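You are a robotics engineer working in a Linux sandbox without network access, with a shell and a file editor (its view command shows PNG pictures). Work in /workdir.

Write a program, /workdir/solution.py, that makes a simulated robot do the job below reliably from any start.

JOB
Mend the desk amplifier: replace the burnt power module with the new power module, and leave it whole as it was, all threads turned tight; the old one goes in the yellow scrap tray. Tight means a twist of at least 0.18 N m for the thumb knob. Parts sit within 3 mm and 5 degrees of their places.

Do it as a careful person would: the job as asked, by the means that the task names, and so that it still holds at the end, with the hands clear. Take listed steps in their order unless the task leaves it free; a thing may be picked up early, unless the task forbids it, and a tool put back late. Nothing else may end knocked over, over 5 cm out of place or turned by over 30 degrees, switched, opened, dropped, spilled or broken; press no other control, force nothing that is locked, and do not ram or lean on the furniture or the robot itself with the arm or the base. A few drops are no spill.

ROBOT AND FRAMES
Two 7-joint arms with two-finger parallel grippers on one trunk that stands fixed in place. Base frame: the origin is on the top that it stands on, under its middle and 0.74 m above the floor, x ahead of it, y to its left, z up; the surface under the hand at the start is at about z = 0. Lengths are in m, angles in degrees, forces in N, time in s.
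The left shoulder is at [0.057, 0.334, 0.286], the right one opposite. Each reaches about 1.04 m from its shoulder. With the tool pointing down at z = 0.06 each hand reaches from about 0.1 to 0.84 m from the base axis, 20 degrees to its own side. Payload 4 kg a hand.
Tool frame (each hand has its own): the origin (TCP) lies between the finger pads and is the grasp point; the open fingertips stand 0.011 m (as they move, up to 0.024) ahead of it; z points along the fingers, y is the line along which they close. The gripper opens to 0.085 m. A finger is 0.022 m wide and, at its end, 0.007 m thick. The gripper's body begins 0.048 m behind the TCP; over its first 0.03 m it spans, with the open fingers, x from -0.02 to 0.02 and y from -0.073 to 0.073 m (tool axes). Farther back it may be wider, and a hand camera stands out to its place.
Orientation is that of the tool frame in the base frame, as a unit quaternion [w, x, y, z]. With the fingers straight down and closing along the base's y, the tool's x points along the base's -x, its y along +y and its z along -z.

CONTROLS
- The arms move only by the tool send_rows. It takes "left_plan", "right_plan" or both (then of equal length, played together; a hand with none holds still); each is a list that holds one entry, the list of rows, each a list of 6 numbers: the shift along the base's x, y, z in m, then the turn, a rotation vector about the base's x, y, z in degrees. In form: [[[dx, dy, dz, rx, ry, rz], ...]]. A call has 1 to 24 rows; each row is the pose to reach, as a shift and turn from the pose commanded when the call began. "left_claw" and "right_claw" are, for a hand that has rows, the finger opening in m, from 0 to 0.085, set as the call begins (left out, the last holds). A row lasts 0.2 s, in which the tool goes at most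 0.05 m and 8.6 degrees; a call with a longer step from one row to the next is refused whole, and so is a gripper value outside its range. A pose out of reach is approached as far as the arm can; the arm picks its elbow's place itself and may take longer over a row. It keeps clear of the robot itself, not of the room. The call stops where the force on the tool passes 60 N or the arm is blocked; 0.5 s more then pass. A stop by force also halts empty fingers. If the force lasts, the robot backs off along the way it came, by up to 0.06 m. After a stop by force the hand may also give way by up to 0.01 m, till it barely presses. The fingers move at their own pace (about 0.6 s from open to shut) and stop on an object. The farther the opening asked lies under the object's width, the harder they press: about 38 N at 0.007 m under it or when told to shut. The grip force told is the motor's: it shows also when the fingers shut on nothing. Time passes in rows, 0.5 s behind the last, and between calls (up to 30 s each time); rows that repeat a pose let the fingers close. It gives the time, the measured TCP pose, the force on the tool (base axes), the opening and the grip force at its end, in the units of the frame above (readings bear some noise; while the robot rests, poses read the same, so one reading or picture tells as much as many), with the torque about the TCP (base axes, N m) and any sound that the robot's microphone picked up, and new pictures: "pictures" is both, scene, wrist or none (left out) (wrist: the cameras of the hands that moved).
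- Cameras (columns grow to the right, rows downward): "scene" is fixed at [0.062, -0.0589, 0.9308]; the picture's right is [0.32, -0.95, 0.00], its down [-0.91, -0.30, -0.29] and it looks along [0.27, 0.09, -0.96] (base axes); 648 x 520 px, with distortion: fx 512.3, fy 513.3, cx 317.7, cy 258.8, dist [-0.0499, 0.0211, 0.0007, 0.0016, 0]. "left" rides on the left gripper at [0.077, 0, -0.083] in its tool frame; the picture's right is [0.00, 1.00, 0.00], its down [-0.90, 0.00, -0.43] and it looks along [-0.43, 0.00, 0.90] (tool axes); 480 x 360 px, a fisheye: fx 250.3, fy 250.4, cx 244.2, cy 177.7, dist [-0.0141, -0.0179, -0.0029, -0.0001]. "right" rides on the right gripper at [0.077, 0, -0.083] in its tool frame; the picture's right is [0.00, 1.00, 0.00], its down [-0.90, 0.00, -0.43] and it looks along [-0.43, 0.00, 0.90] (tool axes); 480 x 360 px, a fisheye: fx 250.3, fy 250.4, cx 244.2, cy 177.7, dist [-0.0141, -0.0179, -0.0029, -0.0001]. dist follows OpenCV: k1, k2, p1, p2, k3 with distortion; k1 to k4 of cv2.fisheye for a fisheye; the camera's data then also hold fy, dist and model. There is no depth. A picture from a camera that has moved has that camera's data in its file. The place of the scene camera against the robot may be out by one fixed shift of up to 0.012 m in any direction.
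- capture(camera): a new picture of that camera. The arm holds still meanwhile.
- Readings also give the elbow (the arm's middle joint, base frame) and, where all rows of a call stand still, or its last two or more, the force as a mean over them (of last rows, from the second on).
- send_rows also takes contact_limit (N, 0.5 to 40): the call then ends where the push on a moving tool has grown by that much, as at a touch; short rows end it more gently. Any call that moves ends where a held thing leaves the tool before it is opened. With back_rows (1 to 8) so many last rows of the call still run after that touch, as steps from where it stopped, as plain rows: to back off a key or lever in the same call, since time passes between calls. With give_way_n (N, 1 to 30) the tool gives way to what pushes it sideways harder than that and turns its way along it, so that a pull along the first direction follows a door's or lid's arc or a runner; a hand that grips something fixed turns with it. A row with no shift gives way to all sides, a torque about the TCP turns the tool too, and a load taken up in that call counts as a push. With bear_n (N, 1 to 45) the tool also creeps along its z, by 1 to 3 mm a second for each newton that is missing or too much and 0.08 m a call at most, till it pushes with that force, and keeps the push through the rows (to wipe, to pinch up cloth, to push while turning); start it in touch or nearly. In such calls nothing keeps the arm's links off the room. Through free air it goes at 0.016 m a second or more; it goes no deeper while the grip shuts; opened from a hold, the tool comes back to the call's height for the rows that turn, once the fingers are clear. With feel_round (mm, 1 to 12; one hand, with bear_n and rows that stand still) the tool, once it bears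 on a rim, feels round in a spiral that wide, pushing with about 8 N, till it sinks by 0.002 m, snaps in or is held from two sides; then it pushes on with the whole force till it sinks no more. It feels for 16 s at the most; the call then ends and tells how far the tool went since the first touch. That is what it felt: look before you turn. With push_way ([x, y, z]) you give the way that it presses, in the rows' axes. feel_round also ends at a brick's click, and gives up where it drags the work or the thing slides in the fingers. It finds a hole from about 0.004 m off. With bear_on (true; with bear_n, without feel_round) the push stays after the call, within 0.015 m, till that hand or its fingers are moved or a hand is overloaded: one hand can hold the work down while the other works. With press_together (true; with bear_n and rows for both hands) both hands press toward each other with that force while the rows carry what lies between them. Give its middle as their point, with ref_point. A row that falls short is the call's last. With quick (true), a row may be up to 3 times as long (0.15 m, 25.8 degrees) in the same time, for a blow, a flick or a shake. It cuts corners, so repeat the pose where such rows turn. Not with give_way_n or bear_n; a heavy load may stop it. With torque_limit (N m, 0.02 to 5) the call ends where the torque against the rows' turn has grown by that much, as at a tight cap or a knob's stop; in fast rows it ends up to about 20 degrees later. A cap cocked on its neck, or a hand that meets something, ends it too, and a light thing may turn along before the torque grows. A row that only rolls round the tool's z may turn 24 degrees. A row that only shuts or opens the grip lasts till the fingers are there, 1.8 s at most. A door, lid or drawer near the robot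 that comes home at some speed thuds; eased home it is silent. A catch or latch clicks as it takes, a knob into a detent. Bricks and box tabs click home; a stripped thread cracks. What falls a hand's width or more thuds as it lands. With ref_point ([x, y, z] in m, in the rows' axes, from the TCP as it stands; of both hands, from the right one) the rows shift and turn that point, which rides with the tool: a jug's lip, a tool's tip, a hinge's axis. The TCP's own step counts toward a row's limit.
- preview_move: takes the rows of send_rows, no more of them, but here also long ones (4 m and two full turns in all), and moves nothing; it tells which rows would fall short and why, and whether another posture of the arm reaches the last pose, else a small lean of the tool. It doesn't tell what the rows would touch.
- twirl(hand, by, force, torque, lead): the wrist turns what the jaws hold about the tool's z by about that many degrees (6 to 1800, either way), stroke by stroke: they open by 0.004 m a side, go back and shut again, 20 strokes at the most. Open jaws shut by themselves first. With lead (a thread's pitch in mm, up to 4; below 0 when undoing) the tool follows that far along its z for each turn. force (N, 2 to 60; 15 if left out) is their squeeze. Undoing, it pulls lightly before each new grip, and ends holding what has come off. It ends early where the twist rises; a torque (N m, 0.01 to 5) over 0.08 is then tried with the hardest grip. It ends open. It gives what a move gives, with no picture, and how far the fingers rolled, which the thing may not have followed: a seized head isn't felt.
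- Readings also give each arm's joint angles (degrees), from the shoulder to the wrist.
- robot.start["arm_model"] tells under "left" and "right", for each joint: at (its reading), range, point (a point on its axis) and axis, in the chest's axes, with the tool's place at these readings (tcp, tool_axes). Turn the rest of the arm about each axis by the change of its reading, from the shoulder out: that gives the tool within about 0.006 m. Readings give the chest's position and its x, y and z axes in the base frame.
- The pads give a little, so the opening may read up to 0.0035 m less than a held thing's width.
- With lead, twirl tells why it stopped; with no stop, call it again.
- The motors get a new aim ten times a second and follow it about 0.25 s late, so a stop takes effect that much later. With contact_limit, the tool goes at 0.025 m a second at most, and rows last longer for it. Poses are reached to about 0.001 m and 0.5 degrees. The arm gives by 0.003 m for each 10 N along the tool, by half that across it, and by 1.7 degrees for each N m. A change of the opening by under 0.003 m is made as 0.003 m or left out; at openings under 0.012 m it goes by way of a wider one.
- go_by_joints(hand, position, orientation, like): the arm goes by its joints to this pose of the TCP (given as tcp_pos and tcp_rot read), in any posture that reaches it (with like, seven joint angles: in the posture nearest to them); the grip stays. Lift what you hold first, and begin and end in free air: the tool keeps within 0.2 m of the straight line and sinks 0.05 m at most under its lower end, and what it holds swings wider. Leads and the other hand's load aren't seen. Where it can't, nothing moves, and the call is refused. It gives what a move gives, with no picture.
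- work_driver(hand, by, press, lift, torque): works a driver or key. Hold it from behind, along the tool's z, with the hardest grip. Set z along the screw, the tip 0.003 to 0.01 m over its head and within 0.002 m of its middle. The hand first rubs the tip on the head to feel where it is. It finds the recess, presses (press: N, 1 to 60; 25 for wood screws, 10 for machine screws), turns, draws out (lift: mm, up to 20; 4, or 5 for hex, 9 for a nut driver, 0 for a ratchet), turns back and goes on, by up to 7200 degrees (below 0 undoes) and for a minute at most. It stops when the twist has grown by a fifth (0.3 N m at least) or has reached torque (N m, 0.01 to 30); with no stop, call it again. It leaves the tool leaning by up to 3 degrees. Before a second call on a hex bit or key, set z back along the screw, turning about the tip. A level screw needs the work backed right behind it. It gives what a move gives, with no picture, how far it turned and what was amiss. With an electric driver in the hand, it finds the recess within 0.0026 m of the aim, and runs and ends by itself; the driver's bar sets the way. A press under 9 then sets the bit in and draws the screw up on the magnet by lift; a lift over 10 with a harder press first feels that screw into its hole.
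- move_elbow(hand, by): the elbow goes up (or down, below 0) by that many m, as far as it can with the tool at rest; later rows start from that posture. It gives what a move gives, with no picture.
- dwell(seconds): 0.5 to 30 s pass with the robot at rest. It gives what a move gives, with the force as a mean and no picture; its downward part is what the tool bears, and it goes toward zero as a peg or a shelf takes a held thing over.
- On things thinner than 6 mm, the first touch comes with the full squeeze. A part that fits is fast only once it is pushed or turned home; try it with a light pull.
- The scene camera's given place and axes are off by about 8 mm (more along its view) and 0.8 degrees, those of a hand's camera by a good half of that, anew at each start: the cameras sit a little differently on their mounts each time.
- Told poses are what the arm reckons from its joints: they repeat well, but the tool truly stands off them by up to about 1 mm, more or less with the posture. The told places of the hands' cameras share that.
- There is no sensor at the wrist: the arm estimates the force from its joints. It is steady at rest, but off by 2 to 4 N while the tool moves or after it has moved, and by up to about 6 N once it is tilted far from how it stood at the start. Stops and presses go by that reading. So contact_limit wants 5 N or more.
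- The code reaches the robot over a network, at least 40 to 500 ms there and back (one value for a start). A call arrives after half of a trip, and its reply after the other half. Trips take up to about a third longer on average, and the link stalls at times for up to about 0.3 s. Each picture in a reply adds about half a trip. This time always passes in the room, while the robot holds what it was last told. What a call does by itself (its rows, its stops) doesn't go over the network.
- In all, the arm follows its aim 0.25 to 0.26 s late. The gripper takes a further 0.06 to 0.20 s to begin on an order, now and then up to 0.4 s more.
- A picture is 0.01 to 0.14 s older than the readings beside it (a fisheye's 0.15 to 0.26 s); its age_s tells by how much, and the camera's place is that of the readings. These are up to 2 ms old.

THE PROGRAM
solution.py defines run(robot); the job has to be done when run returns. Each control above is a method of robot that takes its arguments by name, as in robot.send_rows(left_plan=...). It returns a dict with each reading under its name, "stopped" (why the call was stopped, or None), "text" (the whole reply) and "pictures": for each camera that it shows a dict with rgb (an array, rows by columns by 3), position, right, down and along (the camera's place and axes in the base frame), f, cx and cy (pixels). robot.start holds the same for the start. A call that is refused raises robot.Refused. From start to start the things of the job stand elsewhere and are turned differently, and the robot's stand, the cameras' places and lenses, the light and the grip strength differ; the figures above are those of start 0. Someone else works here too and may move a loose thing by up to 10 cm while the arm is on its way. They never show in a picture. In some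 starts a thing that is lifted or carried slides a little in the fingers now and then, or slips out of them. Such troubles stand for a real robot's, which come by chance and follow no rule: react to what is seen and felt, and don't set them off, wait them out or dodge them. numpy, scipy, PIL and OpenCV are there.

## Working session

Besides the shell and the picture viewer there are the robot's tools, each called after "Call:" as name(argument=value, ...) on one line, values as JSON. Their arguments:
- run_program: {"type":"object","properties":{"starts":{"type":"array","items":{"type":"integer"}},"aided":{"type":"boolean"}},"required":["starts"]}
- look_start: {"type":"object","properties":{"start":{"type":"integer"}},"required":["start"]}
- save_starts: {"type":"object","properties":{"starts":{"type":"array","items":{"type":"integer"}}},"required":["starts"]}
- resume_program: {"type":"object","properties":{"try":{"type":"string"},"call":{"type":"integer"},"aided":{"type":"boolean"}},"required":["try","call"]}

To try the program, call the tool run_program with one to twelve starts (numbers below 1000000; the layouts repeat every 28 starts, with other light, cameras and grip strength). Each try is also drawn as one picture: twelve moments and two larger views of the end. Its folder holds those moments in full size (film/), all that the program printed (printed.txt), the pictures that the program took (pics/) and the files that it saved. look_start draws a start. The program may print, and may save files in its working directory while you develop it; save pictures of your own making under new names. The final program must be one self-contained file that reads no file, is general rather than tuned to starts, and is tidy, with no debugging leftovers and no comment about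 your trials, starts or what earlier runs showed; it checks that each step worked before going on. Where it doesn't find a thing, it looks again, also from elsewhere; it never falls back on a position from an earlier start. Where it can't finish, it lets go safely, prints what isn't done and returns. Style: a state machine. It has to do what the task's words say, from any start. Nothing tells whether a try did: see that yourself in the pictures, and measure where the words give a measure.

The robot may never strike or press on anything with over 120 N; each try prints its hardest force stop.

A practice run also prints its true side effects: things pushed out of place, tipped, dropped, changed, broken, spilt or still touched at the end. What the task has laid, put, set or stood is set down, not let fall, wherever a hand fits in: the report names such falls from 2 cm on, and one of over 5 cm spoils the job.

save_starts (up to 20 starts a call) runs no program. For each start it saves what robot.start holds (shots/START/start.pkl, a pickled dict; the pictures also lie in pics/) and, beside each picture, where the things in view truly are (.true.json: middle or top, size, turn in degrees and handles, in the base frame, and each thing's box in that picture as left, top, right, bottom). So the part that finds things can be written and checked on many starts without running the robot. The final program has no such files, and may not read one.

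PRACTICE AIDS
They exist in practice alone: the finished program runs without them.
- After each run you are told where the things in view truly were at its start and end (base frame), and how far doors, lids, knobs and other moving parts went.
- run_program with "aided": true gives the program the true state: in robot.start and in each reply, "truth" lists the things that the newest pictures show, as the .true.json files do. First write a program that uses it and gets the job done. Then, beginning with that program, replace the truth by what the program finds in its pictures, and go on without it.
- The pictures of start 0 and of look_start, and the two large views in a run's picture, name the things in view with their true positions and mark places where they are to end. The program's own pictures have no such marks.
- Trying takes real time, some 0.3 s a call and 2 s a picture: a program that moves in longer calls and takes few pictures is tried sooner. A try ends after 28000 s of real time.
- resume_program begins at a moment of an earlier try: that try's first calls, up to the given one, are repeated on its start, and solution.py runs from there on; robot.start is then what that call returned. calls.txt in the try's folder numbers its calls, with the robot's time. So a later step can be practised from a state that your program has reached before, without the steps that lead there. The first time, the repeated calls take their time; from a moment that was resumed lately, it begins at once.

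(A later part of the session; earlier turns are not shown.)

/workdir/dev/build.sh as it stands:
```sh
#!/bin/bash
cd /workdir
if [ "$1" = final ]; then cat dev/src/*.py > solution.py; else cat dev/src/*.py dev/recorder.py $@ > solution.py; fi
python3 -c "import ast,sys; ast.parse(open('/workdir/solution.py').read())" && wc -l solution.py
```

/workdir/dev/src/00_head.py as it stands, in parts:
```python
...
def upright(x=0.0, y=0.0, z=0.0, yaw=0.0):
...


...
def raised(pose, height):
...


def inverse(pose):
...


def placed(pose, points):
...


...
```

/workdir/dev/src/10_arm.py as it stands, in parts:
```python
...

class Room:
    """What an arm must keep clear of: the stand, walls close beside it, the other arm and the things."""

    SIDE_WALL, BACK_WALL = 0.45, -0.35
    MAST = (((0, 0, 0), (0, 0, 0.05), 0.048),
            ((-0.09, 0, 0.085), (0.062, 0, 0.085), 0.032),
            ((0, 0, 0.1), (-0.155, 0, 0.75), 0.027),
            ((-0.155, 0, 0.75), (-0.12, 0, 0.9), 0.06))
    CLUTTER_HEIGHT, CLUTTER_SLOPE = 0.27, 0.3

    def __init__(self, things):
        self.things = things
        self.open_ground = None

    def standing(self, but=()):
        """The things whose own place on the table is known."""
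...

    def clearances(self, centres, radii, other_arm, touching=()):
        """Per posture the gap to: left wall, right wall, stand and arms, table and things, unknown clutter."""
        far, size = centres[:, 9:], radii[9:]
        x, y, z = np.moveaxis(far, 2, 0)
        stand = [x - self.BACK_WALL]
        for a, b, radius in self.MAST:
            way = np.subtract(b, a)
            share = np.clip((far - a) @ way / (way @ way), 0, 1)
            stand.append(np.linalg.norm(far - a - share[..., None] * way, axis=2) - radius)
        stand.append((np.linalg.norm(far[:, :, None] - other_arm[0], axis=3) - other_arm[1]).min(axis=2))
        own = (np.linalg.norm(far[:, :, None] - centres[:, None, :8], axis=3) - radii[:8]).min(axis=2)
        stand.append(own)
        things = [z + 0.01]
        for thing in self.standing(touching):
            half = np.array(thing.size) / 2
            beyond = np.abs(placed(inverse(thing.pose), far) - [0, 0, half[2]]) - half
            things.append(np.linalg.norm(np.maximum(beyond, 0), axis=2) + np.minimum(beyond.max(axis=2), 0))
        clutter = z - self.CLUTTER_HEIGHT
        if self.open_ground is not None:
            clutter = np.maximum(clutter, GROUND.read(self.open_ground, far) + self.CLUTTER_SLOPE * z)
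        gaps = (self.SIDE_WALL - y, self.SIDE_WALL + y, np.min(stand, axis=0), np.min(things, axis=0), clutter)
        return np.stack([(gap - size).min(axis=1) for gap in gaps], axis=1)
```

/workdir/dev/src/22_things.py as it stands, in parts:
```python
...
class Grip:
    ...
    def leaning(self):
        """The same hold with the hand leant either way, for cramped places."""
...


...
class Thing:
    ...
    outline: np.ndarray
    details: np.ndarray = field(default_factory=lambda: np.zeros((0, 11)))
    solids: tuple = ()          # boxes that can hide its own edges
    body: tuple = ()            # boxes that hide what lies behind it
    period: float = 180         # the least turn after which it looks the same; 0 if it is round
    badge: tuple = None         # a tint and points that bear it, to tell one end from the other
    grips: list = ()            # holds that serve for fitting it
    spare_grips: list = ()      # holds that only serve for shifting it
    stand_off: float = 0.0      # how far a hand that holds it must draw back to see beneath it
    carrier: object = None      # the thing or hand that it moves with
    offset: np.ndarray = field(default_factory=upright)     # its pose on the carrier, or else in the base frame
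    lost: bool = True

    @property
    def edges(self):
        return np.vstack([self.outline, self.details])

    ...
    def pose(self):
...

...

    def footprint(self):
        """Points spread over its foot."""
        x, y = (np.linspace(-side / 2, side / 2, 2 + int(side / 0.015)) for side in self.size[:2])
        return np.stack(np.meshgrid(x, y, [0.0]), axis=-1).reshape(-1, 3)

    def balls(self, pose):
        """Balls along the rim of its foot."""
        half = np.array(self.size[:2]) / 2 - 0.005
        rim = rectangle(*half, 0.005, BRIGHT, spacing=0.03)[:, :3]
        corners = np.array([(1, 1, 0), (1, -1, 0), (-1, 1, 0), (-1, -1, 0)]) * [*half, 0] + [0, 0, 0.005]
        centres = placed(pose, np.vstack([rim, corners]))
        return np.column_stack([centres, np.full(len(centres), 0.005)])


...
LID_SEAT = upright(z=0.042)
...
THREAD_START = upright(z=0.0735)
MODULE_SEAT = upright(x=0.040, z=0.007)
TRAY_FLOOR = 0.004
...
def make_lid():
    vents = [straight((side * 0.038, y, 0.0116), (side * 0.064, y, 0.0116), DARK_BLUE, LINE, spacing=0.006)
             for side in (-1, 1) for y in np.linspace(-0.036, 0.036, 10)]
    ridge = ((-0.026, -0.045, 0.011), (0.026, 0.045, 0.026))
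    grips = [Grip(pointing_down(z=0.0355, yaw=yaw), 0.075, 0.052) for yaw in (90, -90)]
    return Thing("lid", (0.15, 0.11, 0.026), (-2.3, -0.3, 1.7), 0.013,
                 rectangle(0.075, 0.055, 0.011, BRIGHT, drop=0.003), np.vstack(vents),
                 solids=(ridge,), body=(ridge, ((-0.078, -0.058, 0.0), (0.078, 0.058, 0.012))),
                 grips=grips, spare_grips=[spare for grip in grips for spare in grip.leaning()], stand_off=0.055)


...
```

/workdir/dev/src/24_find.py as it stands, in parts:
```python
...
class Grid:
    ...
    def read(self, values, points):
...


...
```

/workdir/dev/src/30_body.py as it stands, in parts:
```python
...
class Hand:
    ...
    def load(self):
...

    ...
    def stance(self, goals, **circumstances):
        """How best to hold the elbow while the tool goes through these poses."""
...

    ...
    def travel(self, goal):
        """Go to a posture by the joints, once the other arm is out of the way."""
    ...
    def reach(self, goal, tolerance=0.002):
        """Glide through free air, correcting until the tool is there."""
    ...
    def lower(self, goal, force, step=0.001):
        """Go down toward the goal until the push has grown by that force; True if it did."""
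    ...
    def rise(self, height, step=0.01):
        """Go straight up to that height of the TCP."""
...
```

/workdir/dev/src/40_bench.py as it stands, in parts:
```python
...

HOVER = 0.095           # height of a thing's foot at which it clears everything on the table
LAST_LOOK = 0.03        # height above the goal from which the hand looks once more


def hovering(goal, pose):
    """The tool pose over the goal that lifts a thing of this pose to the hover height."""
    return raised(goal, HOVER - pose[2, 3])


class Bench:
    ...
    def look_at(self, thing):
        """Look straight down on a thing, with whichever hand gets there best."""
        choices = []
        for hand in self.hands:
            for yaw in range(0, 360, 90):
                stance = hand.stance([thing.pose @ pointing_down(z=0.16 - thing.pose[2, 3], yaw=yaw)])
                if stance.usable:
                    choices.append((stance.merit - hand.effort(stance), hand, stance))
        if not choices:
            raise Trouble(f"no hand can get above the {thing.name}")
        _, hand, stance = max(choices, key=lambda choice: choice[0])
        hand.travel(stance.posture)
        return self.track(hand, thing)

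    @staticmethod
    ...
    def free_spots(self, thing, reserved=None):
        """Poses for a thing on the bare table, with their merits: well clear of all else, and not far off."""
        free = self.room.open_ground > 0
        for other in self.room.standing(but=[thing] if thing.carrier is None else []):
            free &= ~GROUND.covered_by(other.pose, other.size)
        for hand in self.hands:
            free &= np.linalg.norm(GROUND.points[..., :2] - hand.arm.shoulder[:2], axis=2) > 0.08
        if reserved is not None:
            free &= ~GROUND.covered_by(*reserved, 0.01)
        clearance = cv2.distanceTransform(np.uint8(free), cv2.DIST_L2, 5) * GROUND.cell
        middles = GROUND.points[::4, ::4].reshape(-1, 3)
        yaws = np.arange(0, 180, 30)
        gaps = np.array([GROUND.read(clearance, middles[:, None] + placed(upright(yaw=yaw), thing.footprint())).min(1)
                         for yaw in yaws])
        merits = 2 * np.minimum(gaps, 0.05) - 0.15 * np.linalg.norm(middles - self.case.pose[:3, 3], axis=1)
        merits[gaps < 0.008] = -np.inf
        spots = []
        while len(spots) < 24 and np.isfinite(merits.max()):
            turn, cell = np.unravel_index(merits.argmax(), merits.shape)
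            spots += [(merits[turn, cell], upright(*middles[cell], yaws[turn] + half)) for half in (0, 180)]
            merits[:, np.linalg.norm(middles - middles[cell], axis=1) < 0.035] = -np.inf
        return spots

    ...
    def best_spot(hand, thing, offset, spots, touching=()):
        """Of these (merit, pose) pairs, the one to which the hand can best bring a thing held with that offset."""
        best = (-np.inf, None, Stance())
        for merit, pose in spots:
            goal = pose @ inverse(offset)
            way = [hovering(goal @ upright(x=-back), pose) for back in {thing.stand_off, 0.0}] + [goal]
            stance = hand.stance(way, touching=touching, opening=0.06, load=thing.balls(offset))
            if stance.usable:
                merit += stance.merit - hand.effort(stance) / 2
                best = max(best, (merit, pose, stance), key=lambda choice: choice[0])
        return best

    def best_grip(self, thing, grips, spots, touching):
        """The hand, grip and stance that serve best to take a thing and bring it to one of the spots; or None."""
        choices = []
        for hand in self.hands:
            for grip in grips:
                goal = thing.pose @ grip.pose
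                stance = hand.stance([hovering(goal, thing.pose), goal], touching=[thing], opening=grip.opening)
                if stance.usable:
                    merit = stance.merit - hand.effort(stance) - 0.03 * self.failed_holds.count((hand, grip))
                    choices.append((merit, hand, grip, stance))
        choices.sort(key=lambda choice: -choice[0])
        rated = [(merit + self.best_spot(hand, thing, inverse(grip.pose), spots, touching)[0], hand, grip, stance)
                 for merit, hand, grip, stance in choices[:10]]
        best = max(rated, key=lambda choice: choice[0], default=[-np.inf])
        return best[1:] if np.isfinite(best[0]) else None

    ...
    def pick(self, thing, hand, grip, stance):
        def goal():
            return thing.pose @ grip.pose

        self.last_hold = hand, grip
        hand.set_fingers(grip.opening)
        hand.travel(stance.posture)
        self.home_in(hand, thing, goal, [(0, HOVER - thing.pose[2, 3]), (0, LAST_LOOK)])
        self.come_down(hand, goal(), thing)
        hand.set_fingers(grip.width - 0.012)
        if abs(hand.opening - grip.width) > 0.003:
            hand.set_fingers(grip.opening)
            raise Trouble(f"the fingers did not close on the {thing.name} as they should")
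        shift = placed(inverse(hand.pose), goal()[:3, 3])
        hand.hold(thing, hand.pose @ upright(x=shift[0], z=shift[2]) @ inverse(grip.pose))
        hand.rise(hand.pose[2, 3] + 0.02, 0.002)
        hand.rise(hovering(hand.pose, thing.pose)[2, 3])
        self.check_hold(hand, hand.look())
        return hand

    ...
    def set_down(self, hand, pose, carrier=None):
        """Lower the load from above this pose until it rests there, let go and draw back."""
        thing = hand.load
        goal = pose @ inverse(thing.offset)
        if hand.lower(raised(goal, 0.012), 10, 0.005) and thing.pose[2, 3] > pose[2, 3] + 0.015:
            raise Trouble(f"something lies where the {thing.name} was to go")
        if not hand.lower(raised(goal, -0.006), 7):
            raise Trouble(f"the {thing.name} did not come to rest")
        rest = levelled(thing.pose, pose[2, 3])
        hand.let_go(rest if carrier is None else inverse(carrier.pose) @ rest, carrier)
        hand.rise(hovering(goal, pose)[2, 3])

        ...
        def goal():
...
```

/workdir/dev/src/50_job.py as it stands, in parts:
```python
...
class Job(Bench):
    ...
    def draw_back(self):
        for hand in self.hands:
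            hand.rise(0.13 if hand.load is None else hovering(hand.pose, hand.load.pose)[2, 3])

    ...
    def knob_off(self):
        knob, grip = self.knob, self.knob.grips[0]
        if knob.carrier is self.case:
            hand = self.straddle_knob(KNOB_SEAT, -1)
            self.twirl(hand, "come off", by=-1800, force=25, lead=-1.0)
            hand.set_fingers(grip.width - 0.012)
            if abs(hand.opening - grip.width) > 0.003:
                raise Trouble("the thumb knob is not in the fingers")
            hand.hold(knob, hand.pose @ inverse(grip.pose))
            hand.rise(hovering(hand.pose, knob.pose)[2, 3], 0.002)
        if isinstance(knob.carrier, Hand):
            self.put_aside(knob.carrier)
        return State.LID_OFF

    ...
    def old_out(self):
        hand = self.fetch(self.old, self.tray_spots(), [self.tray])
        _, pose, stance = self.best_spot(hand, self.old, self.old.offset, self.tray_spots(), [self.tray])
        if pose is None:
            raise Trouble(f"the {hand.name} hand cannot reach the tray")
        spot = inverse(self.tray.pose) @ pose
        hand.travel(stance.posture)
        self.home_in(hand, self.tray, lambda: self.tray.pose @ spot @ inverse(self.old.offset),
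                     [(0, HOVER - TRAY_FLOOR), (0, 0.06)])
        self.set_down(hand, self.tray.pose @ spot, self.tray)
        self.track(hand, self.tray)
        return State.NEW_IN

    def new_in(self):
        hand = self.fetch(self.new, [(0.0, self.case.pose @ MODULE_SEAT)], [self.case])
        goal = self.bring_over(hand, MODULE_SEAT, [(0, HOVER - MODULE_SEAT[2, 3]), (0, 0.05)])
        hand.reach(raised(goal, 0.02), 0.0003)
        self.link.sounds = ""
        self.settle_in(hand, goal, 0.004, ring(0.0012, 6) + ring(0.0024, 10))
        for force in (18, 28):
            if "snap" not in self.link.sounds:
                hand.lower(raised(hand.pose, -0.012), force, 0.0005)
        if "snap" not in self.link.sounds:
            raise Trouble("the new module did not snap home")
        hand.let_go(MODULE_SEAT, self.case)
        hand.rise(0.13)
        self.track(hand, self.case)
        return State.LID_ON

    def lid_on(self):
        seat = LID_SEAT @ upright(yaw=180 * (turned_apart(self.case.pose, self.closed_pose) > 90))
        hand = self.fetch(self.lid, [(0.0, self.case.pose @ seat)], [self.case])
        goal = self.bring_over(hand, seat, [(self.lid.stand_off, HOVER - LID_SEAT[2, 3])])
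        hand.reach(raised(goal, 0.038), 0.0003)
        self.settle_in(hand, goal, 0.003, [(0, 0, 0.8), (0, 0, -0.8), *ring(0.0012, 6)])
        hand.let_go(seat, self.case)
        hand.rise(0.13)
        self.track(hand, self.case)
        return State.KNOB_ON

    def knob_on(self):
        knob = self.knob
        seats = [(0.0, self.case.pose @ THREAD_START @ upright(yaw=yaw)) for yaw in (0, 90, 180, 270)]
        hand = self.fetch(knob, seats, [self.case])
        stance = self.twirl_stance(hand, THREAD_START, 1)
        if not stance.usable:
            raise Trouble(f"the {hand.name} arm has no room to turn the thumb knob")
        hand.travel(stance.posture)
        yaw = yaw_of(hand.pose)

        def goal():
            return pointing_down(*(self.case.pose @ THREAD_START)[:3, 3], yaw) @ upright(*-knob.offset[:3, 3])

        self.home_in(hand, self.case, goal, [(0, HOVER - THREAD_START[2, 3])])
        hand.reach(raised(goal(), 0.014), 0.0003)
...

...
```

View /workdir/tmp/m1.png

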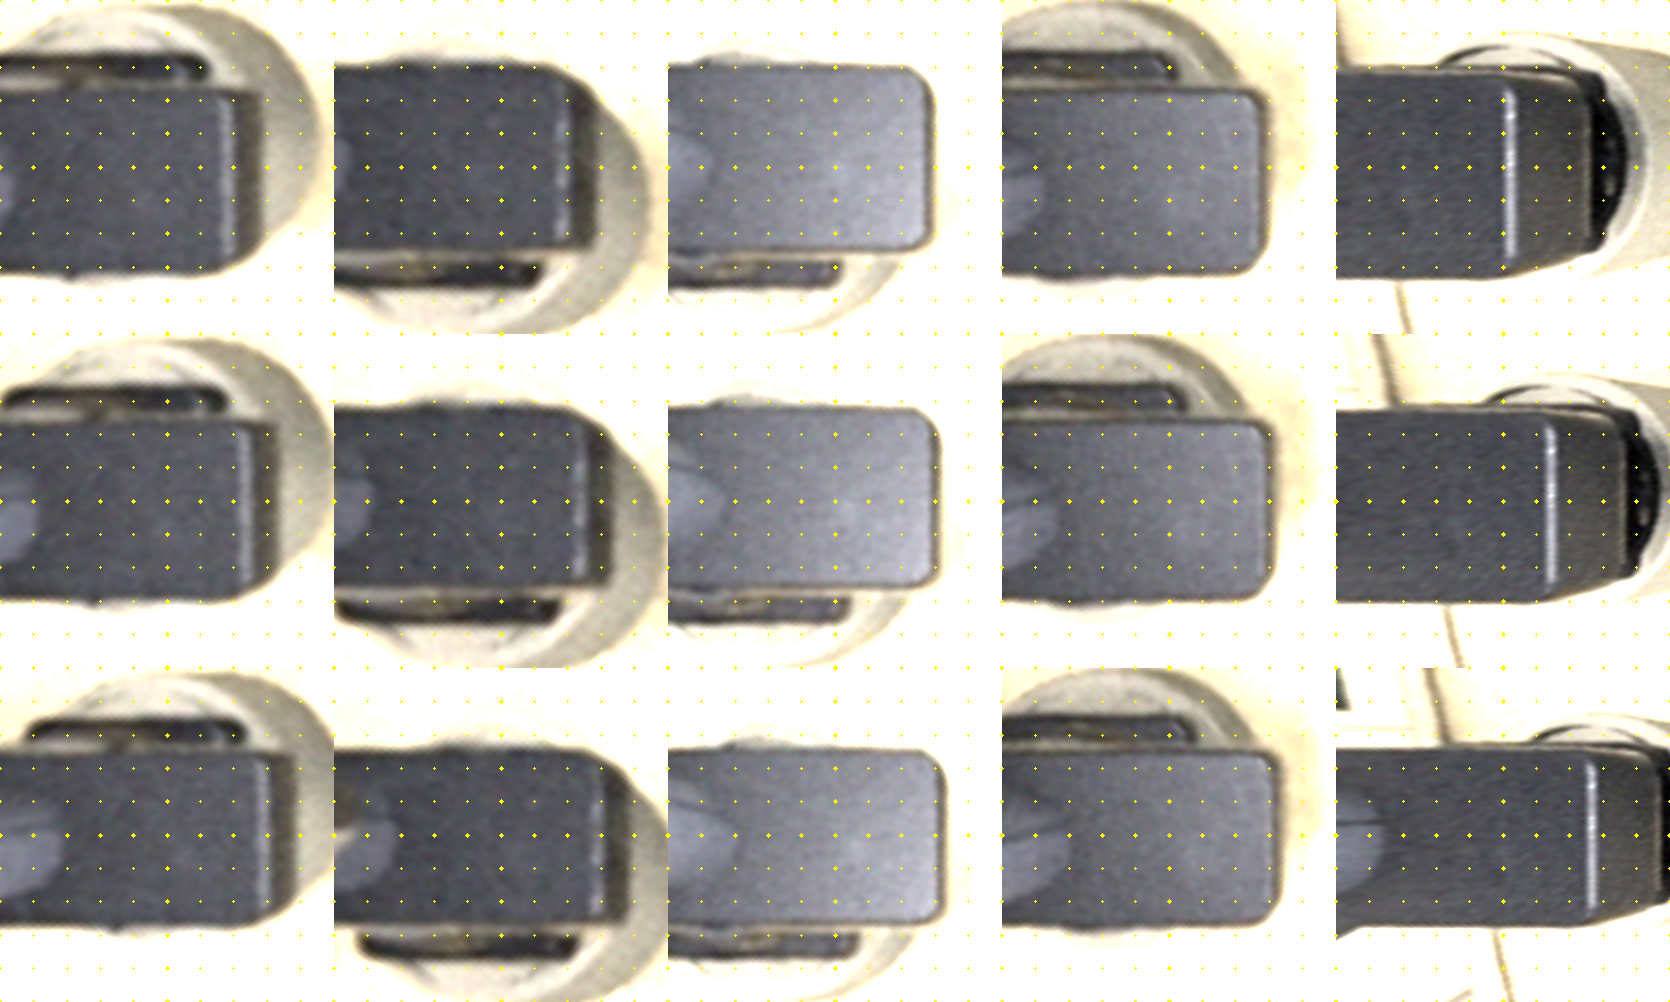

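```bash
cd /workdir && python3 - <<'E'
def sub(f,a,b,n=1):
    s=open(f).read(); assert a in s,(f,a); open(f,'w').write(s.replace(a,b) if n==0 else s.replace(a,b,n))
f='dev/src/10_arm.py'
sub(f,'''    MAST = (((0, 0, 0), (0, 0, 0.05), 0.048),
            ((-0.09, 0, 0.085), (0.062, 0, 0.085), 0.032),
''','''    PLATE, PLATE_SIZE = upright(x=-0.028, z=0.088), (0.196, 0.05, 0.022)
    MAST = (((0, 0, 0), (0, 0, 0.05), 0.048),
''')
sub(f,"        stand = [x - self.BACK_WALL]\n","        stand = [x - self.BACK_WALL, box_distance(far, self.PLATE, self.PLATE_SIZE)]\n")
sub(f,'''        things = [z + 0.01]
        for thing in self.standing(touching):
            half = np.array(thing.size) / 2
            beyond = np.abs(placed(inverse(thing.pose), far) - [0, 0, half[2]]) - half
            things.append(np.linalg.norm(np.maximum(beyond, 0), axis=2) + np.minimum(beyond.max(axis=2), 0))
''','''        things = [z + 0.01] + [box_distance(far, thing.pose, thing.size) for thing in self.standing(touching)]
''')
sub(f,'''class Room:''','''def box_distance(points, pose, size):
    """Signed distance from a box that stands at this pose."""
    half = np.array(size) / 2
    beyond = np.abs(placed(inverse(pose), points) - [0, 0, half[2]]) - half
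    return np.linalg.norm(np.maximum(beyond, 0), axis=-1) + np.minimum(beyond.max(axis=-1), 0)


class Room:''')
f='dev/src/22_things.py'
sub(f,'''    stand_off: float''','''    hover: float = 0.095        # the height of its foot at which it is carried
    stand_off: float''')
sub(f,"for spare in grip.leaning()], stand_off=0.055)","for spare in grip.leaning()],\n                 hover=0.12, stand_off=0.055)")
sub(f,'''    def footprint(self):''','''    def lift(self, pose=None):
        """How far it has to rise from this pose, or from where it is, to be carried."""
        return self.hover - (self.pose if pose is None else pose)[2, 3]

    def footprint(self):''')
sub(f,"spacing=0.03)[:, :3]","spacing=0.015)[:, :3]")
f='dev/src/40_bench.py'
sub(f,'''HOVER = 0.095           # height of a thing's foot at which it clears everything on the table
LAST_LOOK = 0.03        # height above the goal from which the hand looks once more


def hovering(goal, pose):
    """The tool pose over the goal that lifts a thing of this pose to the hover height."""
    return raised(goal, HOVER - pose[2, 3])
''','''LAST_LOOK = 0.03        # height above the goal from which the hand looks once more
''')
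sub(f,"way = [hovering(goal @ upright(x=-back), pose) for back in {thing.stand_off, 0.0}] + [goal]","way = [raised(goal @ upright(x=-back), thing.lift(pose)) for back in (thing.stand_off, 0.0)] + [goal]")
sub(f,"hand.stance([hovering(goal, thing.pose), goal], touching","hand.stance([raised(goal, thing.lift()), goal], touching")
sub(f,"[(0, HOVER - thing.pose[2, 3]), (0, LAST_LOOK)]","[(0, thing.lift()), (0, LAST_LOOK)]")
sub(f,"hand.rise(hovering(hand.pose, thing.pose)[2, 3])","hand.rise(hand.pose[2, 3] + thing.lift())")
sub(f,"hand.rise(hovering(goal, pose)[2, 3])","hand.rise(goal[2, 3] + thing.lift(pose))")
sub(f,"merits = 2 * np.minimum(gaps, 0.05) - 0.15 *","merits = 2 * np.minimum(gaps, 0.04) - 0.25 *")
sub(f,'''        hand.travel(stance.posture)
        self.set_down(hand, pose)
''','''        hand.travel(stance.posture)
        self.set_down(hand, pose)
''')
sub(f,'''        goal = pose @ inverse(thing.offset)
        if hand.lower(raised(goal, 0.012)''','''        goal = pose @ inverse(thing.offset)
        hand.reach(raised(goal, hand.pose[2, 3] - goal[2, 3]))
        if hand.lower(raised(goal, 0.012)''')
f='dev/src/50_job.py'
sub(f,"hovering(hand.pose, hand.load.pose)[2, 3])","hand.pose[2, 3] + hand.load.lift())")
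sub(f,"hand.rise(hovering(hand.pose, knob.pose)[2, 3], 0.002)","hand.rise(hand.pose[2, 3] + knob.lift(), 0.002)")
sub(f,"[(0, HOVER - TRAY_FLOOR), (0, 0.06)]","[(0, self.old.lift(pose)), (0, 0.06)]")
sub(f,"HOVER - MODULE_SEAT[2, 3]","self.new.lift(MODULE_SEAT)")
sub(f,"HOVER - LID_SEAT[2, 3]","self.lid.lift(seat)")
sub(f,"HOVER - THREAD_START[2, 3]","knob.lift(THREAD_START)")
E
python3 dev/mock.py $(seq 0 27) 2>&1 | grep -v "is mended" | uniq | cut -c1-250
```

```text
0 sim 756 calls 132 cpu 4.1 [0.028 0.035 0.063 0.01  0.048] tw:l >(0.38 -0.04) lid:l 0.063 >(0.36 -0.17) burnt:r 0.043 >(0.25 0.20) new:l 0.036 lid:l 0.032 thumb:l 0.015 tw:l
1 sim 763 calls 129 cpu 4.0 [0.029 0.032 0.047 0.01  0.037] tw:r >(0.31 -0.18) lid:r 0.063 >(0.40 0.25) burnt:r 0.043 >(0.25 0.20) new:l 0.032 lid:l 0.032 thumb:l 0.014 tw:l
While trying to plug the new module in: the new module was shifted to where it can be gripped.
2 sim 782 calls 146 cpu 4.5 [0.029 0.038 0.019 0.01  0.029] tw:l >(0.10 -0.14) lid:l 0.063 >(0.24 -0.23) burnt:r 0.043 >(0.25 0.20) new:l* 0.019 >(0.22 0.08) new:l 0.031 lid:l 0.032 thumb:l 0.014 tw:l
3 sim 756 calls 132 cpu 3.9 [0.029 0.038 0.042 0.01  0.032] tw:l >(0.10 -0.13) lid:l 0.061 >(0.25 -0.18) burnt:r 0.043 >(0.20 0.20) new:l 0.036 lid:l 0.032 thumb:l 0.014 tw:l
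4 sim 763 calls 132 cpu 4.0 [0.029 0.029 0.022 0.01  0.026] tw:r >(0.18 0.07) lid:l 0.063 >(0.24 -0.28) burnt:r 0.043 >(0.25 0.20) new:l 0.022 lid:l 0.032 thumb:l 0.014 tw:l
5 sim 765 calls 131 cpu 4.0 [0.029 0.038 0.041 0.01  0.035] tw:l >(0.31 -0.04) lid:l 0.054 >(0.28 -0.26) burnt:r 0.042 >(0.25 0.20) new:l 0.036 lid:l 0.032 thumb:l 0.014 tw:l
6 sim 759 calls 133 cpu 4.0 [0.029 0.038 0.055 0.01  0.025] tw:l >(0.33 -0.02) lid:l 0.063 >(0.26 -0.14) burnt:r 0.043 >(0.25 0.20) new:l 0.036 lid:l 0.032 thumb:l 0.014 tw:l
7 sim 777 calls 131 cpu 3.9 [0.036 0.027 0.038 0.01  0.041] tw:r >(0.18 0.22) lid:r 0.063 >(0.21 -0.10) burnt:l 0.043 >(0.05 -0.20) new:r 0.036 lid:r 0.029 thumb:r 0.014 tw:r
8 sim 770 calls 132 cpu 4.0 [0.029 0.038 0.05  0.01  0.016] tw:l >(0.34 0.10) lid:l 0.063 >(0.13 -0.14) burnt:r 0.043 >(0.25 0.20) new:l 0.033 lid:l 0.031 thumb:l 0.014 tw:l
While trying to plug the new module in: the new module was shifted to where it can be gripped.
9 sim 809 calls 156 cpu 6.3 [0.029 0.026 0.016 0.01  0.011] tw:l >(0.36 -0.11) lid:l 0.063 >(0.21 -0.17) burnt:r 0.043 >(0.25 0.20) new:l* 0.025 >(0.14 0.11) new:r 0.036 lid:l 0.032 thumb:l 0.014 tw:l
10 sim 769 calls 132 cpu 4.3 [0.029 0.039 0.05  0.01  0.055] tw:l >(0.27 -0.13) lid:l 0.063 >(0.28 -0.25) burnt:r 0.043 >(0.25 0.20) new:l 0.036 lid:l 0.032 thumb:l 0.014 tw:l
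11 sim 770 calls 130 cpu 4.1 [0.029 0.038 0.057 0.01  0.046] tw:l >(0.33 0.02) lid:l 0.060 >(0.27 -0.25) burnt:r 0.043 >(0.25 0.20) new:r 0.036 lid:l 0.032 thumb:l 0.014 tw:l
12 sim 778 calls 136 cpu 4.2 [0.029 0.032 0.027 0.01  0.04 ] tw:l >(0.27 0.06) lid:l 0.056 >(0.43 0.19) burnt:r 0.028 >(0.25 0.20) new:l 0.036 lid:l 0.032 thumb:l 0.014 tw:l
13 sim 769 calls 134 cpu 4.2 [0.039 0.033 0.018 0.01  0.052] tw:l >(0.32 0.07) lid:l 0.063 >(0.33 -0.19) burnt:r 0.043 >(0.25 0.20) new:l 0.018 lid:r 0.032 thumb:r 0.015 tw:r
While trying to plug the new module in: the new module was shifted to where it can be gripped.
14 sim 798 calls 148 cpu 4.6 [0.027 0.038 0.021 0.01  0.041] tw:l >(0.08 -0.14) lid:l 0.047 >(0.24 -0.19) burnt:r 0.043 >(0.25 0.20) new:l* 0.021 >(0.01 -0.17) new:l 0.036 lid:l 0.032 thumb:l 0.014 tw:l
15 sim 756 calls 132 cpu 4.1 [0.029 0.025 0.028 0.01  0.048] tw:l >(0.34 -0.10) lid:l 0.063 >(0.26 -0.25) burnt:r 0.043 >(0.25 0.20) new:r 0.028 lid:l 0.032 thumb:l 0.014 tw:l
16 sim 751 calls 133 cpu 3.7 [0.039 0.031 0.011 0.01  0.018] tw:r >(0.26 0.06) lid:r 0.049 >(0.07 0.16) burnt:r 0.043 >(0.25 0.20) new:l 0.036 lid:r 0.020 thumb:r 0.015 tw:r
17 sim 773 calls 134 cpu 4.1 [0.029 0.038 0.021 0.01  0.028] tw:l >(0.13 -0.11) lid:l 0.063 >(0.32 -0.29) burnt:r 0.043 >(0.25 0.20) new:l 0.021 lid:l 0.032 thumb:l 0.015 tw:l
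18 sim 775 calls 134 cpu 4.0 [0.029 0.039 0.032 0.01  0.051] tw:l >(0.34 0.02) lid:l 0.063 >(0.21 -0.16) burnt:r 0.043 >(0.25 0.20) new:l 0.034 lid:l 0.030 thumb:l 0.015 tw:l
19 sim 769 calls 129 cpu 4.0 [0.029 0.031 0.019 0.01  0.035] tw:r >(0.28 0.05) lid:r 0.063 >(0.42 0.19) burnt:r 0.043 >(0.25 0.20) new:l 0.019 lid:l 0.032 thumb:l 0.015 tw:l
20 sim 776 calls 135 cpu 3.6 [0.029 0.038 0.023 0.01  0.04 ] tw:l >(0.28 -0.08) lid:l 0.042 >(0.24 -0.20) burnt:l 0.039 >(0.05 -0.20) new:r 0.023 lid:l 0.032 thumb:l 0.014 tw:l
21 sim 776 calls 139 cpu 3.9 [0.029 0.039 0.008 0.01  0.017] tw:l >(0.21 -0.18) lid:r 0.063 >(0.21 0.13) burnt:l 0.043 >(0.05 -0.20) new:r 0.008 lid:r 0.032 thumb:l 0.014 tw:l
22 sim 760 calls 133 cpu 4.0 [0.038 0.038 0.029 0.01  0.017] tw:r >(0.27 0.19) lid:r 0.063 >(0.22 -0.12) burnt:l 0.043 >(0.05 -0.20) new:r 0.032 lid:r 0.030 thumb:r 0.014 tw:r
23 sim 753 calls 133 cpu 3.9 [0.029 0.039 0.038 0.01  0.039] tw:l >(0.15 0.08) lid:l 0.063 >(0.30 -0.23) burnt:r 0.043 >(0.25 0.20) new:l 0.035 lid:l 0.032 thumb:l 0.014 tw:l
24 sim 757 calls 131 cpu 3.7 [0.029 0.03  0.038 0.01  0.046] tw:l >(0.37 -0.11) lid:l 0.063 >(0.22 -0.25) burnt:r 0.043 >(0.25 0.20) new:r 0.036 lid:l 0.032 thumb:l 0.015 tw:l
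While trying to plug the new module in: the new module was shifted to where it can be gripped.
25 sim 811 calls 151 cpu 5.0 [0.029 0.023 0.012 0.01  0.049] tw:l >(0.10 -0.13) lid:l 0.061 >(0.27 -0.18) burnt:r 0.043 >(0.25 0.20) new:l* 0.012 >(0.13 0.14) new:r 0.036 lid:l 0.032 thumb:l 0.014 tw:l
26 sim 760 calls 135 cpu 4.0 [0.029 0.038 0.008 0.01  0.018] tw:l >(0.13 -0.18) lid:l 0.017 >(0.24 -0.22) burnt:r 0.036 >(0.25 0.20) new:l 0.036 lid:l 0.032 thumb:l 0.015 tw:l
27 sim 770 calls 133 cpu 3.8 [0.029 0.035 0.063 0.01  0.045] tw:l >(0.31 -0.14) lid:l 0.063 >(0.33 -0.29) burnt:r 0.043 >(0.25 0.20) new:l 0.028 lid:l 0.032 thumb:l 0.014 tw:l
```

```bash
cd /workdir && dev/build.sh
```

```text
1587 solution.py
```

Call:
run_program(starts=[26,21,25], aided=true)

```text
start 26: the program ran to its end; ended at 774 s after 214 calls; force stops 0; side effects: none; picture: runs/019_start26/film.png
truly, at the start (base frame, m): amplifier case middle [0.155, -0.023, 0.04], turned -13.0 degrees; amplifier lid middle [0.155, -0.022, 0.055], turned -13.0 degrees; new power module middle [0.039, -0.164, 0.018], turned 167.0 degrees; thumb knob middle [0.155, -0.022, 0.075], turned -13.0 degrees; scrap tray top [0.25, 0.195, 0.004], turned -90.0 degrees; leaflet middle [0.43, 0.011, 0.133], turned -87.0 degrees; lid middle [0.42, 0.47, 0.23], turned -70.0 degrees; yellow scrap tray middle [0.25, 0.195, 0.012], turned -90.0 degrees; water bottle middle [0.42, 0.47, 0.127], turned -70.0 degrees
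truly, at the end (base frame, m): amplifier case middle [0.155, -0.023, 0.04], turned -14.0 degrees; amplifier lid middle [0.155, -0.023, 0.055], turned -14.0 degrees; thumb knob middle [0.155, -0.023, 0.075], turned 111.0 degrees; burnt power module middle [0.249, 0.195, 0.022], turned 1.0 degrees; scrap tray top [0.25, 0.195, 0.004], turned -90.0 degrees
truly, parts that move: kitchen scale tare button slides from 0 (shut) to 2 (open) mm: -0 at the start, -0 to -0 on the way, -0 at the end
a turn about the tool's z of: [110.0, -230.0] | heard: snap | stopped in row 16 (left hand): the force on the tool changed by as much as was asked; the commanded pose now lies on the row's line, as far along as the tool got
[142 490s]   contact 18 z 0.0528 load z 0.0091 [-1.0, -0.5, -2.0]
[145 493s]   track l z0.130 amplifier s0.96 (0.1539 -0.0228 0.0000) y-13.6 t0.0 err(-1.1 -0.1 0.0) 0 tilt 0
[145 493s] ===== LID_ON
[145 493s]   pick lid left (0.2357 -0.2162 0.0000) y-89.6 t0.0 err(0.2 -0.3 0.0) 0 tilt 0 grip (0.0000 0.0000 0.0355) y90.0 t0.0 gap 0.032
[149 499s]   track l z0.155 lid s1.00 (0.2357 -0.2160 0.0000) y-89.5 t0.0 err(-0.0 -0.3 0.0) 0 tilt 0
[151 501s]   track l z0.065 lid s1.00 (0.2353 -0.2160 0.0000) y-89.6 t0.0 err(-0.0 -0.7 0.0) 0 tilt 0
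[159 514s]   load lid s0.87 change [-0.3  1.1 -0.4] [0.4 0.3 0.2] err(-0.7 -0.2 -0.0) 0 tilt 0
[162 520s]   load lid s0.66 change [-0.4  0.4  0.1] [0.4 0.7 0.2] err(-0.4 0.7 -0.1) 1 tilt 0
[162 520s]   track l z0.156 amplifier s0.93 (0.1540 -0.0224 0.0000) y-13.7 t0.0 err(-1.1 0.3 0.0) 0 tilt 0
[169 532s]   contact 8 z 0.0784 load z 0.0423 [-1.4, -0.5, 1.5]
[172 536s]   track l z0.130 lid s0.93 (0.1531 -0.0228 0.0420) y-13.7 t0.0 err(-0.9 0.0 0.0) 0 tilt 0
[172 536s] ===== KNOB_ON
[172 536s]   pick thumb knob left (0.1267 -0.1449 0.0000) y-119.9 t0.0 err(1.4 -0.7 0.0) 0 tilt 0 grip (0.0000 0.0000 0.0245) y-135.0 t0.0 gap 0.014
[176 541s]   track l z0.120 thumb knob s0.96 (0.1267 -0.1436 0.0000) y-119.9 t0.0 err(0.3 -1.3 0.0) 0 tilt 0
[178 543s]   track l z0.054 thumb knob s0.78 (0.1268 -0.1436 0.0000) y-119.9 t0.0 err(0.3 -1.3 0.0) 0 tilt 0
[186 555s]   load thumb knob s0.44 change [ 0.4 -0.3  0.8] [ 0.1  0.6 -0. ] err(-0.5 -1.5 0.4) 0 tilt 0
[189 561s]   load thumb knob s0.71 change [-0.   0.   1.5] [-0.2  0.2  0. ] err(-0.9 -0.3 1.0) 0 tilt 1
[189 561s]   track l z0.119 lid s0.92 (0.1536 -0.0228 0.0420) y-13.6 t0.0 err(-0.4 0.1 0.0) 0 tilt 0
[193 568s]   contact 8 z 0.0977 load z 0.0753 [0.0, -0.5, 2.3]
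[196 593s] ===== TIGHTEN
[203 606s]   track r z0.126 lid s0.98 (0.1544 -0.0229 0.0420) y-13.6 t0.0 err(0.7 -0.8 0.0) 0 tilt 0
   [209 765s twirl] fingers rolled: 795.0 | strokes: 8 | stopped: the twist at the wrist rose to the torque asked for
[209 765s]   twirl right 1815.0 z 0.0920 [ 58.4  24.3 -17.3 126.4  12.3  31.  -18.7]
[212 768s]   track r z0.131 lid s0.94 (0.1541 -0.0234 0.0420) y-13.7 t0.0 err(-0.8 -0.6 0.0) 0 tilt 0
[212 768s] ===== CLEAR
The amplifier is mended.
calls 215 clock 773.7 real 887

start 21: the program ran to its end; ended at 605 s after 170 calls; force stops 0; side effects: none; picture: runs/019_start21/film.png
truly, at the start (base frame, m): amplifier case middle [0.215, -0.047, 0.04], turned 77.0 degrees; amplifier lid middle [0.214, -0.046, 0.055], turned 77.0 degrees; new power module middle [-0.002, 0.095, 0.018], turned 103.0 degrees; thumb knob middle [0.214, -0.046, 0.075], turned 77.0 degrees; scrap tray top [0.05, -0.195, 0.004], turned 90.0 degrees
truly, at the end (base frame, m): amplifier case middle [0.214, -0.046, 0.04], turned 78.0 degrees; amplifier lid middle [0.212, 0.133, 0.013], turned 0.0 degrees; new power module middle [0.068, 0.132, 0.018], turned 180.0 degrees; thumb knob middle [0.213, -0.18, 0.007], turned 105.0 degrees; burnt power module middle [0.05, -0.195, 0.022], turned 45.0 degrees; scrap tray top [0.05, -0.195, 0.004], turned 90.0 degrees
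truly, parts that move: kitchen scale tare button slides from 0 (shut) to 2 (open) mm: -0 at the start, -0 to -0 on the way, -0 at the end
  0.   0.5] [ 0.  -0.2  0. ] err(-0.4 0.0 2.3) -0 tilt 1
[143 511s]   track r z0.139 amplifier s1.00 (0.2133 -0.0475 0.0000) y-102.1 t0.0 err(1.7 -0.4 0.0) 180 tilt 0
While trying to plug the new module in: the amplifier stands elsewhere now.
[143 511s] ===== NEW_IN
[146 522s]   load new module s0.94 change [0.8 0.1 0.1] [-0.   0.4  0.1] err(1.6 0.2 2.5) -0 tilt 1
[146 522s]   track r z0.139 amplifier s1.00 (0.2135 -0.0464 0.0000) y77.8 t0.0 err(-0.5 0.4 0.0) -0 tilt 0
While trying to plug the new module in: the amplifier stands elsewhere now.
[146 522s] ===== NEW_IN
[149 533s]   load new module s0.94 change [-1.1 -0.1 -0.1] [ 0.  -0.4 -0.1] err(-0.5 0.0 2.5) -0 tilt 1
[149 533s]   track r z0.138 amplifier s1.00 (0.2133 -0.0477 0.0000) y-102.3 t0.0 err(1.8 -0.3 0.0) 180 tilt 0
While trying to plug the new module in: the amplifier stands elsewhere now.
[149 533s] ===== NEW_IN
[152 544s]   load new module s0.95 change [ 1.  -0.3 -0.2] [ 0.1  0.4 -0. ] err(1.2 0.0 2.3) -0 tilt 1
[152 544s]   track r z0.139 amplifier s1.00 (0.2135 -0.0463 0.0000) y77.8 t0.0 err(-0.4 0.5 0.0) -0 tilt 0
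While trying to plug the new module in: the amplifier stands elsewhere now.
[152 544s] ===== NEW_IN
[155 555s]   load new module s0.94 change [-0.6  0.   0.1] [ 0.  -0.2  0. ] err(0.2 -0.4 2.9) -0 tilt 1
[155 555s]   track r z0.139 amplifier s1.00 (0.2135 -0.0474 0.0000) y-102.2 t0.0 err(1.5 -0.2 0.0) 180 tilt 0
While trying to plug the new module in: the amplifier stands elsewhere now.
[155 555s] ===== NEW_IN
[158 566s]   load new module s0.97 change [ 0.6  0.2 -0.2] [-0.   0.3  0.1] err(0.7 -0.0 3.1) -0 tilt 1
[158 566s]   track r z0.139 amplifier s0.94 (0.2137 -0.0460 0.0000) y77.8 t0.0 err(-0.1 0.3 0.0) -0 tilt 0
While trying to plug the new module in: the amplifier stands elsewhere now.
[158 566s] ===== NEW_IN
[161 577s]   load new module s0.91 change [-0.5  0.1  0.5] [-0.  -0.5  0. ] err(0.4 0.0 2.3) -0 tilt 0
[161 577s]   track r z0.138 amplifier s1.00 (0.2133 -0.0476 0.0000) y-102.3 t0.0 err(1.7 -0.4 0.0) 180 tilt 0
While trying to plug the new module in: the amplifier stands elsewhere now.
Not done: plug the new module in; put the lid back on; start the thumb knob on its thread; turn the thumb knob tight.
[162 583s]   set_down new module (0.0680 0.1320 0.0000) y180.0 t0.0
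[165 593s]   contact 7 z 0.0457 load z 0.0026 [1.4, -2.2, 0.0]
[168 597s]   track r z0.139 new module s0.99 (0.0694 0.1310 0.0000) y179.8 t0.0 err(-1.4 0.9 0.0) -0 tilt 0
calls 171 clock 604.4 real 682

start 25: the program ran to its end; ended at 791 s after 247 calls; force stops 0; side effects: none; picture: runs/019_start25/film.png
truly, at the start (base frame, m): amplifier case middle [0.193, -0.02, 0.04], turned -68.0 degrees; amplifier lid middle [0.194, -0.02, 0.055], turned -68.0 degrees; new power module middle [0.17, -0.311, 0.018], turned -96.0 degrees; thumb knob middle [0.194, -0.02, 0.075], turned -68.0 degrees; scrap tray top [0.25, 0.195, 0.004], turned -90.0 degrees; leaflet middle [0.471, 0.006, 0.133], turned -75.0 degrees; yellow scrap tray middle [0.25, 0.195, 0.012], turned -90.0 degrees; lid middle [0.42, 0.47, 0.23], turned -70.0 degrees
truly, at the end (base frame, m): amplifier case middle [0.194, -0.021, 0.04], turned -68.0 degrees; amplifier lid middle [0.194, -0.021, 0.055], turned -68.0 degrees; thumb knob middle [0.194, -0.021, 0.075], turned 43.0 degrees; burnt power module middle [0.25, 0.196, 0.022], turned -45.0 degrees; scrap tray top [0.25, 0.195, 0.004], turned -90.0 degrees
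rn about the tool's z of: [270.0, -200.0] | heard: snap | stopped in row 16 (right hand): the force on the tool changed by as much as was asked; the commanded pose now lies on the row's line, as far along as the tool got
[172 519s]   contact 18 z 0.0536 load z 0.0093 [-2.7, 2.1, -1.4]
[175 522s]   track r z0.130 amplifier s0.94 (0.1937 -0.0199 0.0000) y-67.9 t0.0 err(-0.7 1.1 0.0) 0 tilt 0
[175 522s] ===== LID_ON
[175 522s]   pick lid right (0.2715 -0.1824 0.0000) y-150.2 t0.0 err(0.6 0.1 0.0) -0 tilt 0 grip (0.0000 0.0000 0.0355) y90.0 t0.0 gap 0.032
[179 527s]   track r z0.156 lid s1.00 (0.2727 -0.1814 0.0000) y-149.7 t0.0 err(-0.9 -0.2 0.0) 0 tilt 0
[181 529s]   track r z0.065 lid s0.99 (0.2731 -0.1816 0.0000) y-149.8 t0.0 err(-1.1 0.2 0.0) 0 tilt 0
[189 541s]   load lid s0.89 change [-0.1  0.6 -0.3] [-0.1 -0.   0.2] err(-0.0 -0.2 -0.0) 0 tilt 0
[192 546s]   load lid s0.75 change [-0.2  0.2  0.1] [0.1 0.4 0.1] err(-0.7 1.0 0.5) 1 tilt 1
[192 546s]   track r z0.157 amplifier s0.88 (0.1939 -0.0195 0.0000) y-67.9 t0.0 err(-1.0 1.4 0.0) 0 tilt 0
[199 557s]   contact 8 z 0.0778 load z 0.0418 [-0.9, 0.2, -0.5]
[202 560s]   track r z0.130 lid s0.98 (0.1938 -0.0198 0.0420) y-67.9 t0.0 err(0.1 0.8 0.0) 0 tilt 0
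[202 560s] ===== KNOB_ON
[202 560s]   pick thumb knob left (0.1026 -0.1342 0.0000) y-150.2 t0.0 err(0.9 0.8 0.0) -0 tilt 0 grip (0.0000 0.0000 0.0245) y-135.0 t0.0 gap 0.014
[209 573s]   track l z0.120 thumb knob s0.92 (0.1035 -0.1327 0.0000) y-150.2 t0.0 err(-0.6 -0.0 0.0) -0 tilt 0
[211 575s]   track l z0.055 thumb knob s0.74 (0.1037 -0.1324 0.0000) y-150.2 t0.0 err(-0.8 -0.2 0.0) -0 tilt 0
[219 586s]   load thumb knob s0.65 change [-0.3 -0.   0.8] [-0.3  0.3 -0. ] err(-0.7 0.1 1.5) -0 tilt 1
[222 593s]   load thumb knob s0.67 change [ 0.5 -0.7  1. ] [0.3 0.4 0. ] err(-0.2 0.1 2.0) -0 tilt 1
[222 593s]   track l z0.119 lid s0.94 (0.1932 -0.0207 0.0420) y-68.2 t0.0 err(0.8 -0.0 0.0) -0 tilt 0
[226 599s]   contact 8 z 0.0984 load z 0.0756 [-1.1, -2.2, 1.8]
[229 624s] ===== TIGHTEN
[236 636s]   track r z0.127 lid s0.99 (0.1937 -0.0198 0.0420) y-67.8 t0.0 err(0.1 0.7 0.0) 0 tilt 0
   [242 784s twirl] fingers rolled: 784.0 | strokes: 7 | stopped: the twist at the wrist rose to the torque asked for
[242 784s]   twirl right 1804.0 z 0.0925 [ 64.9  24.5  -1.5 123.6   0.7  32.5 -53.5]
[245 786s]   track r z0.130 lid s0.98 (0.1939 -0.0198 0.0420) y-67.7 t0.0 err(-1.1 0.4 0.0) 0 tilt 0
[245 786s] ===== CLEAR
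The amplifier is mended.
calls 248 clock 791.3 real 915
```

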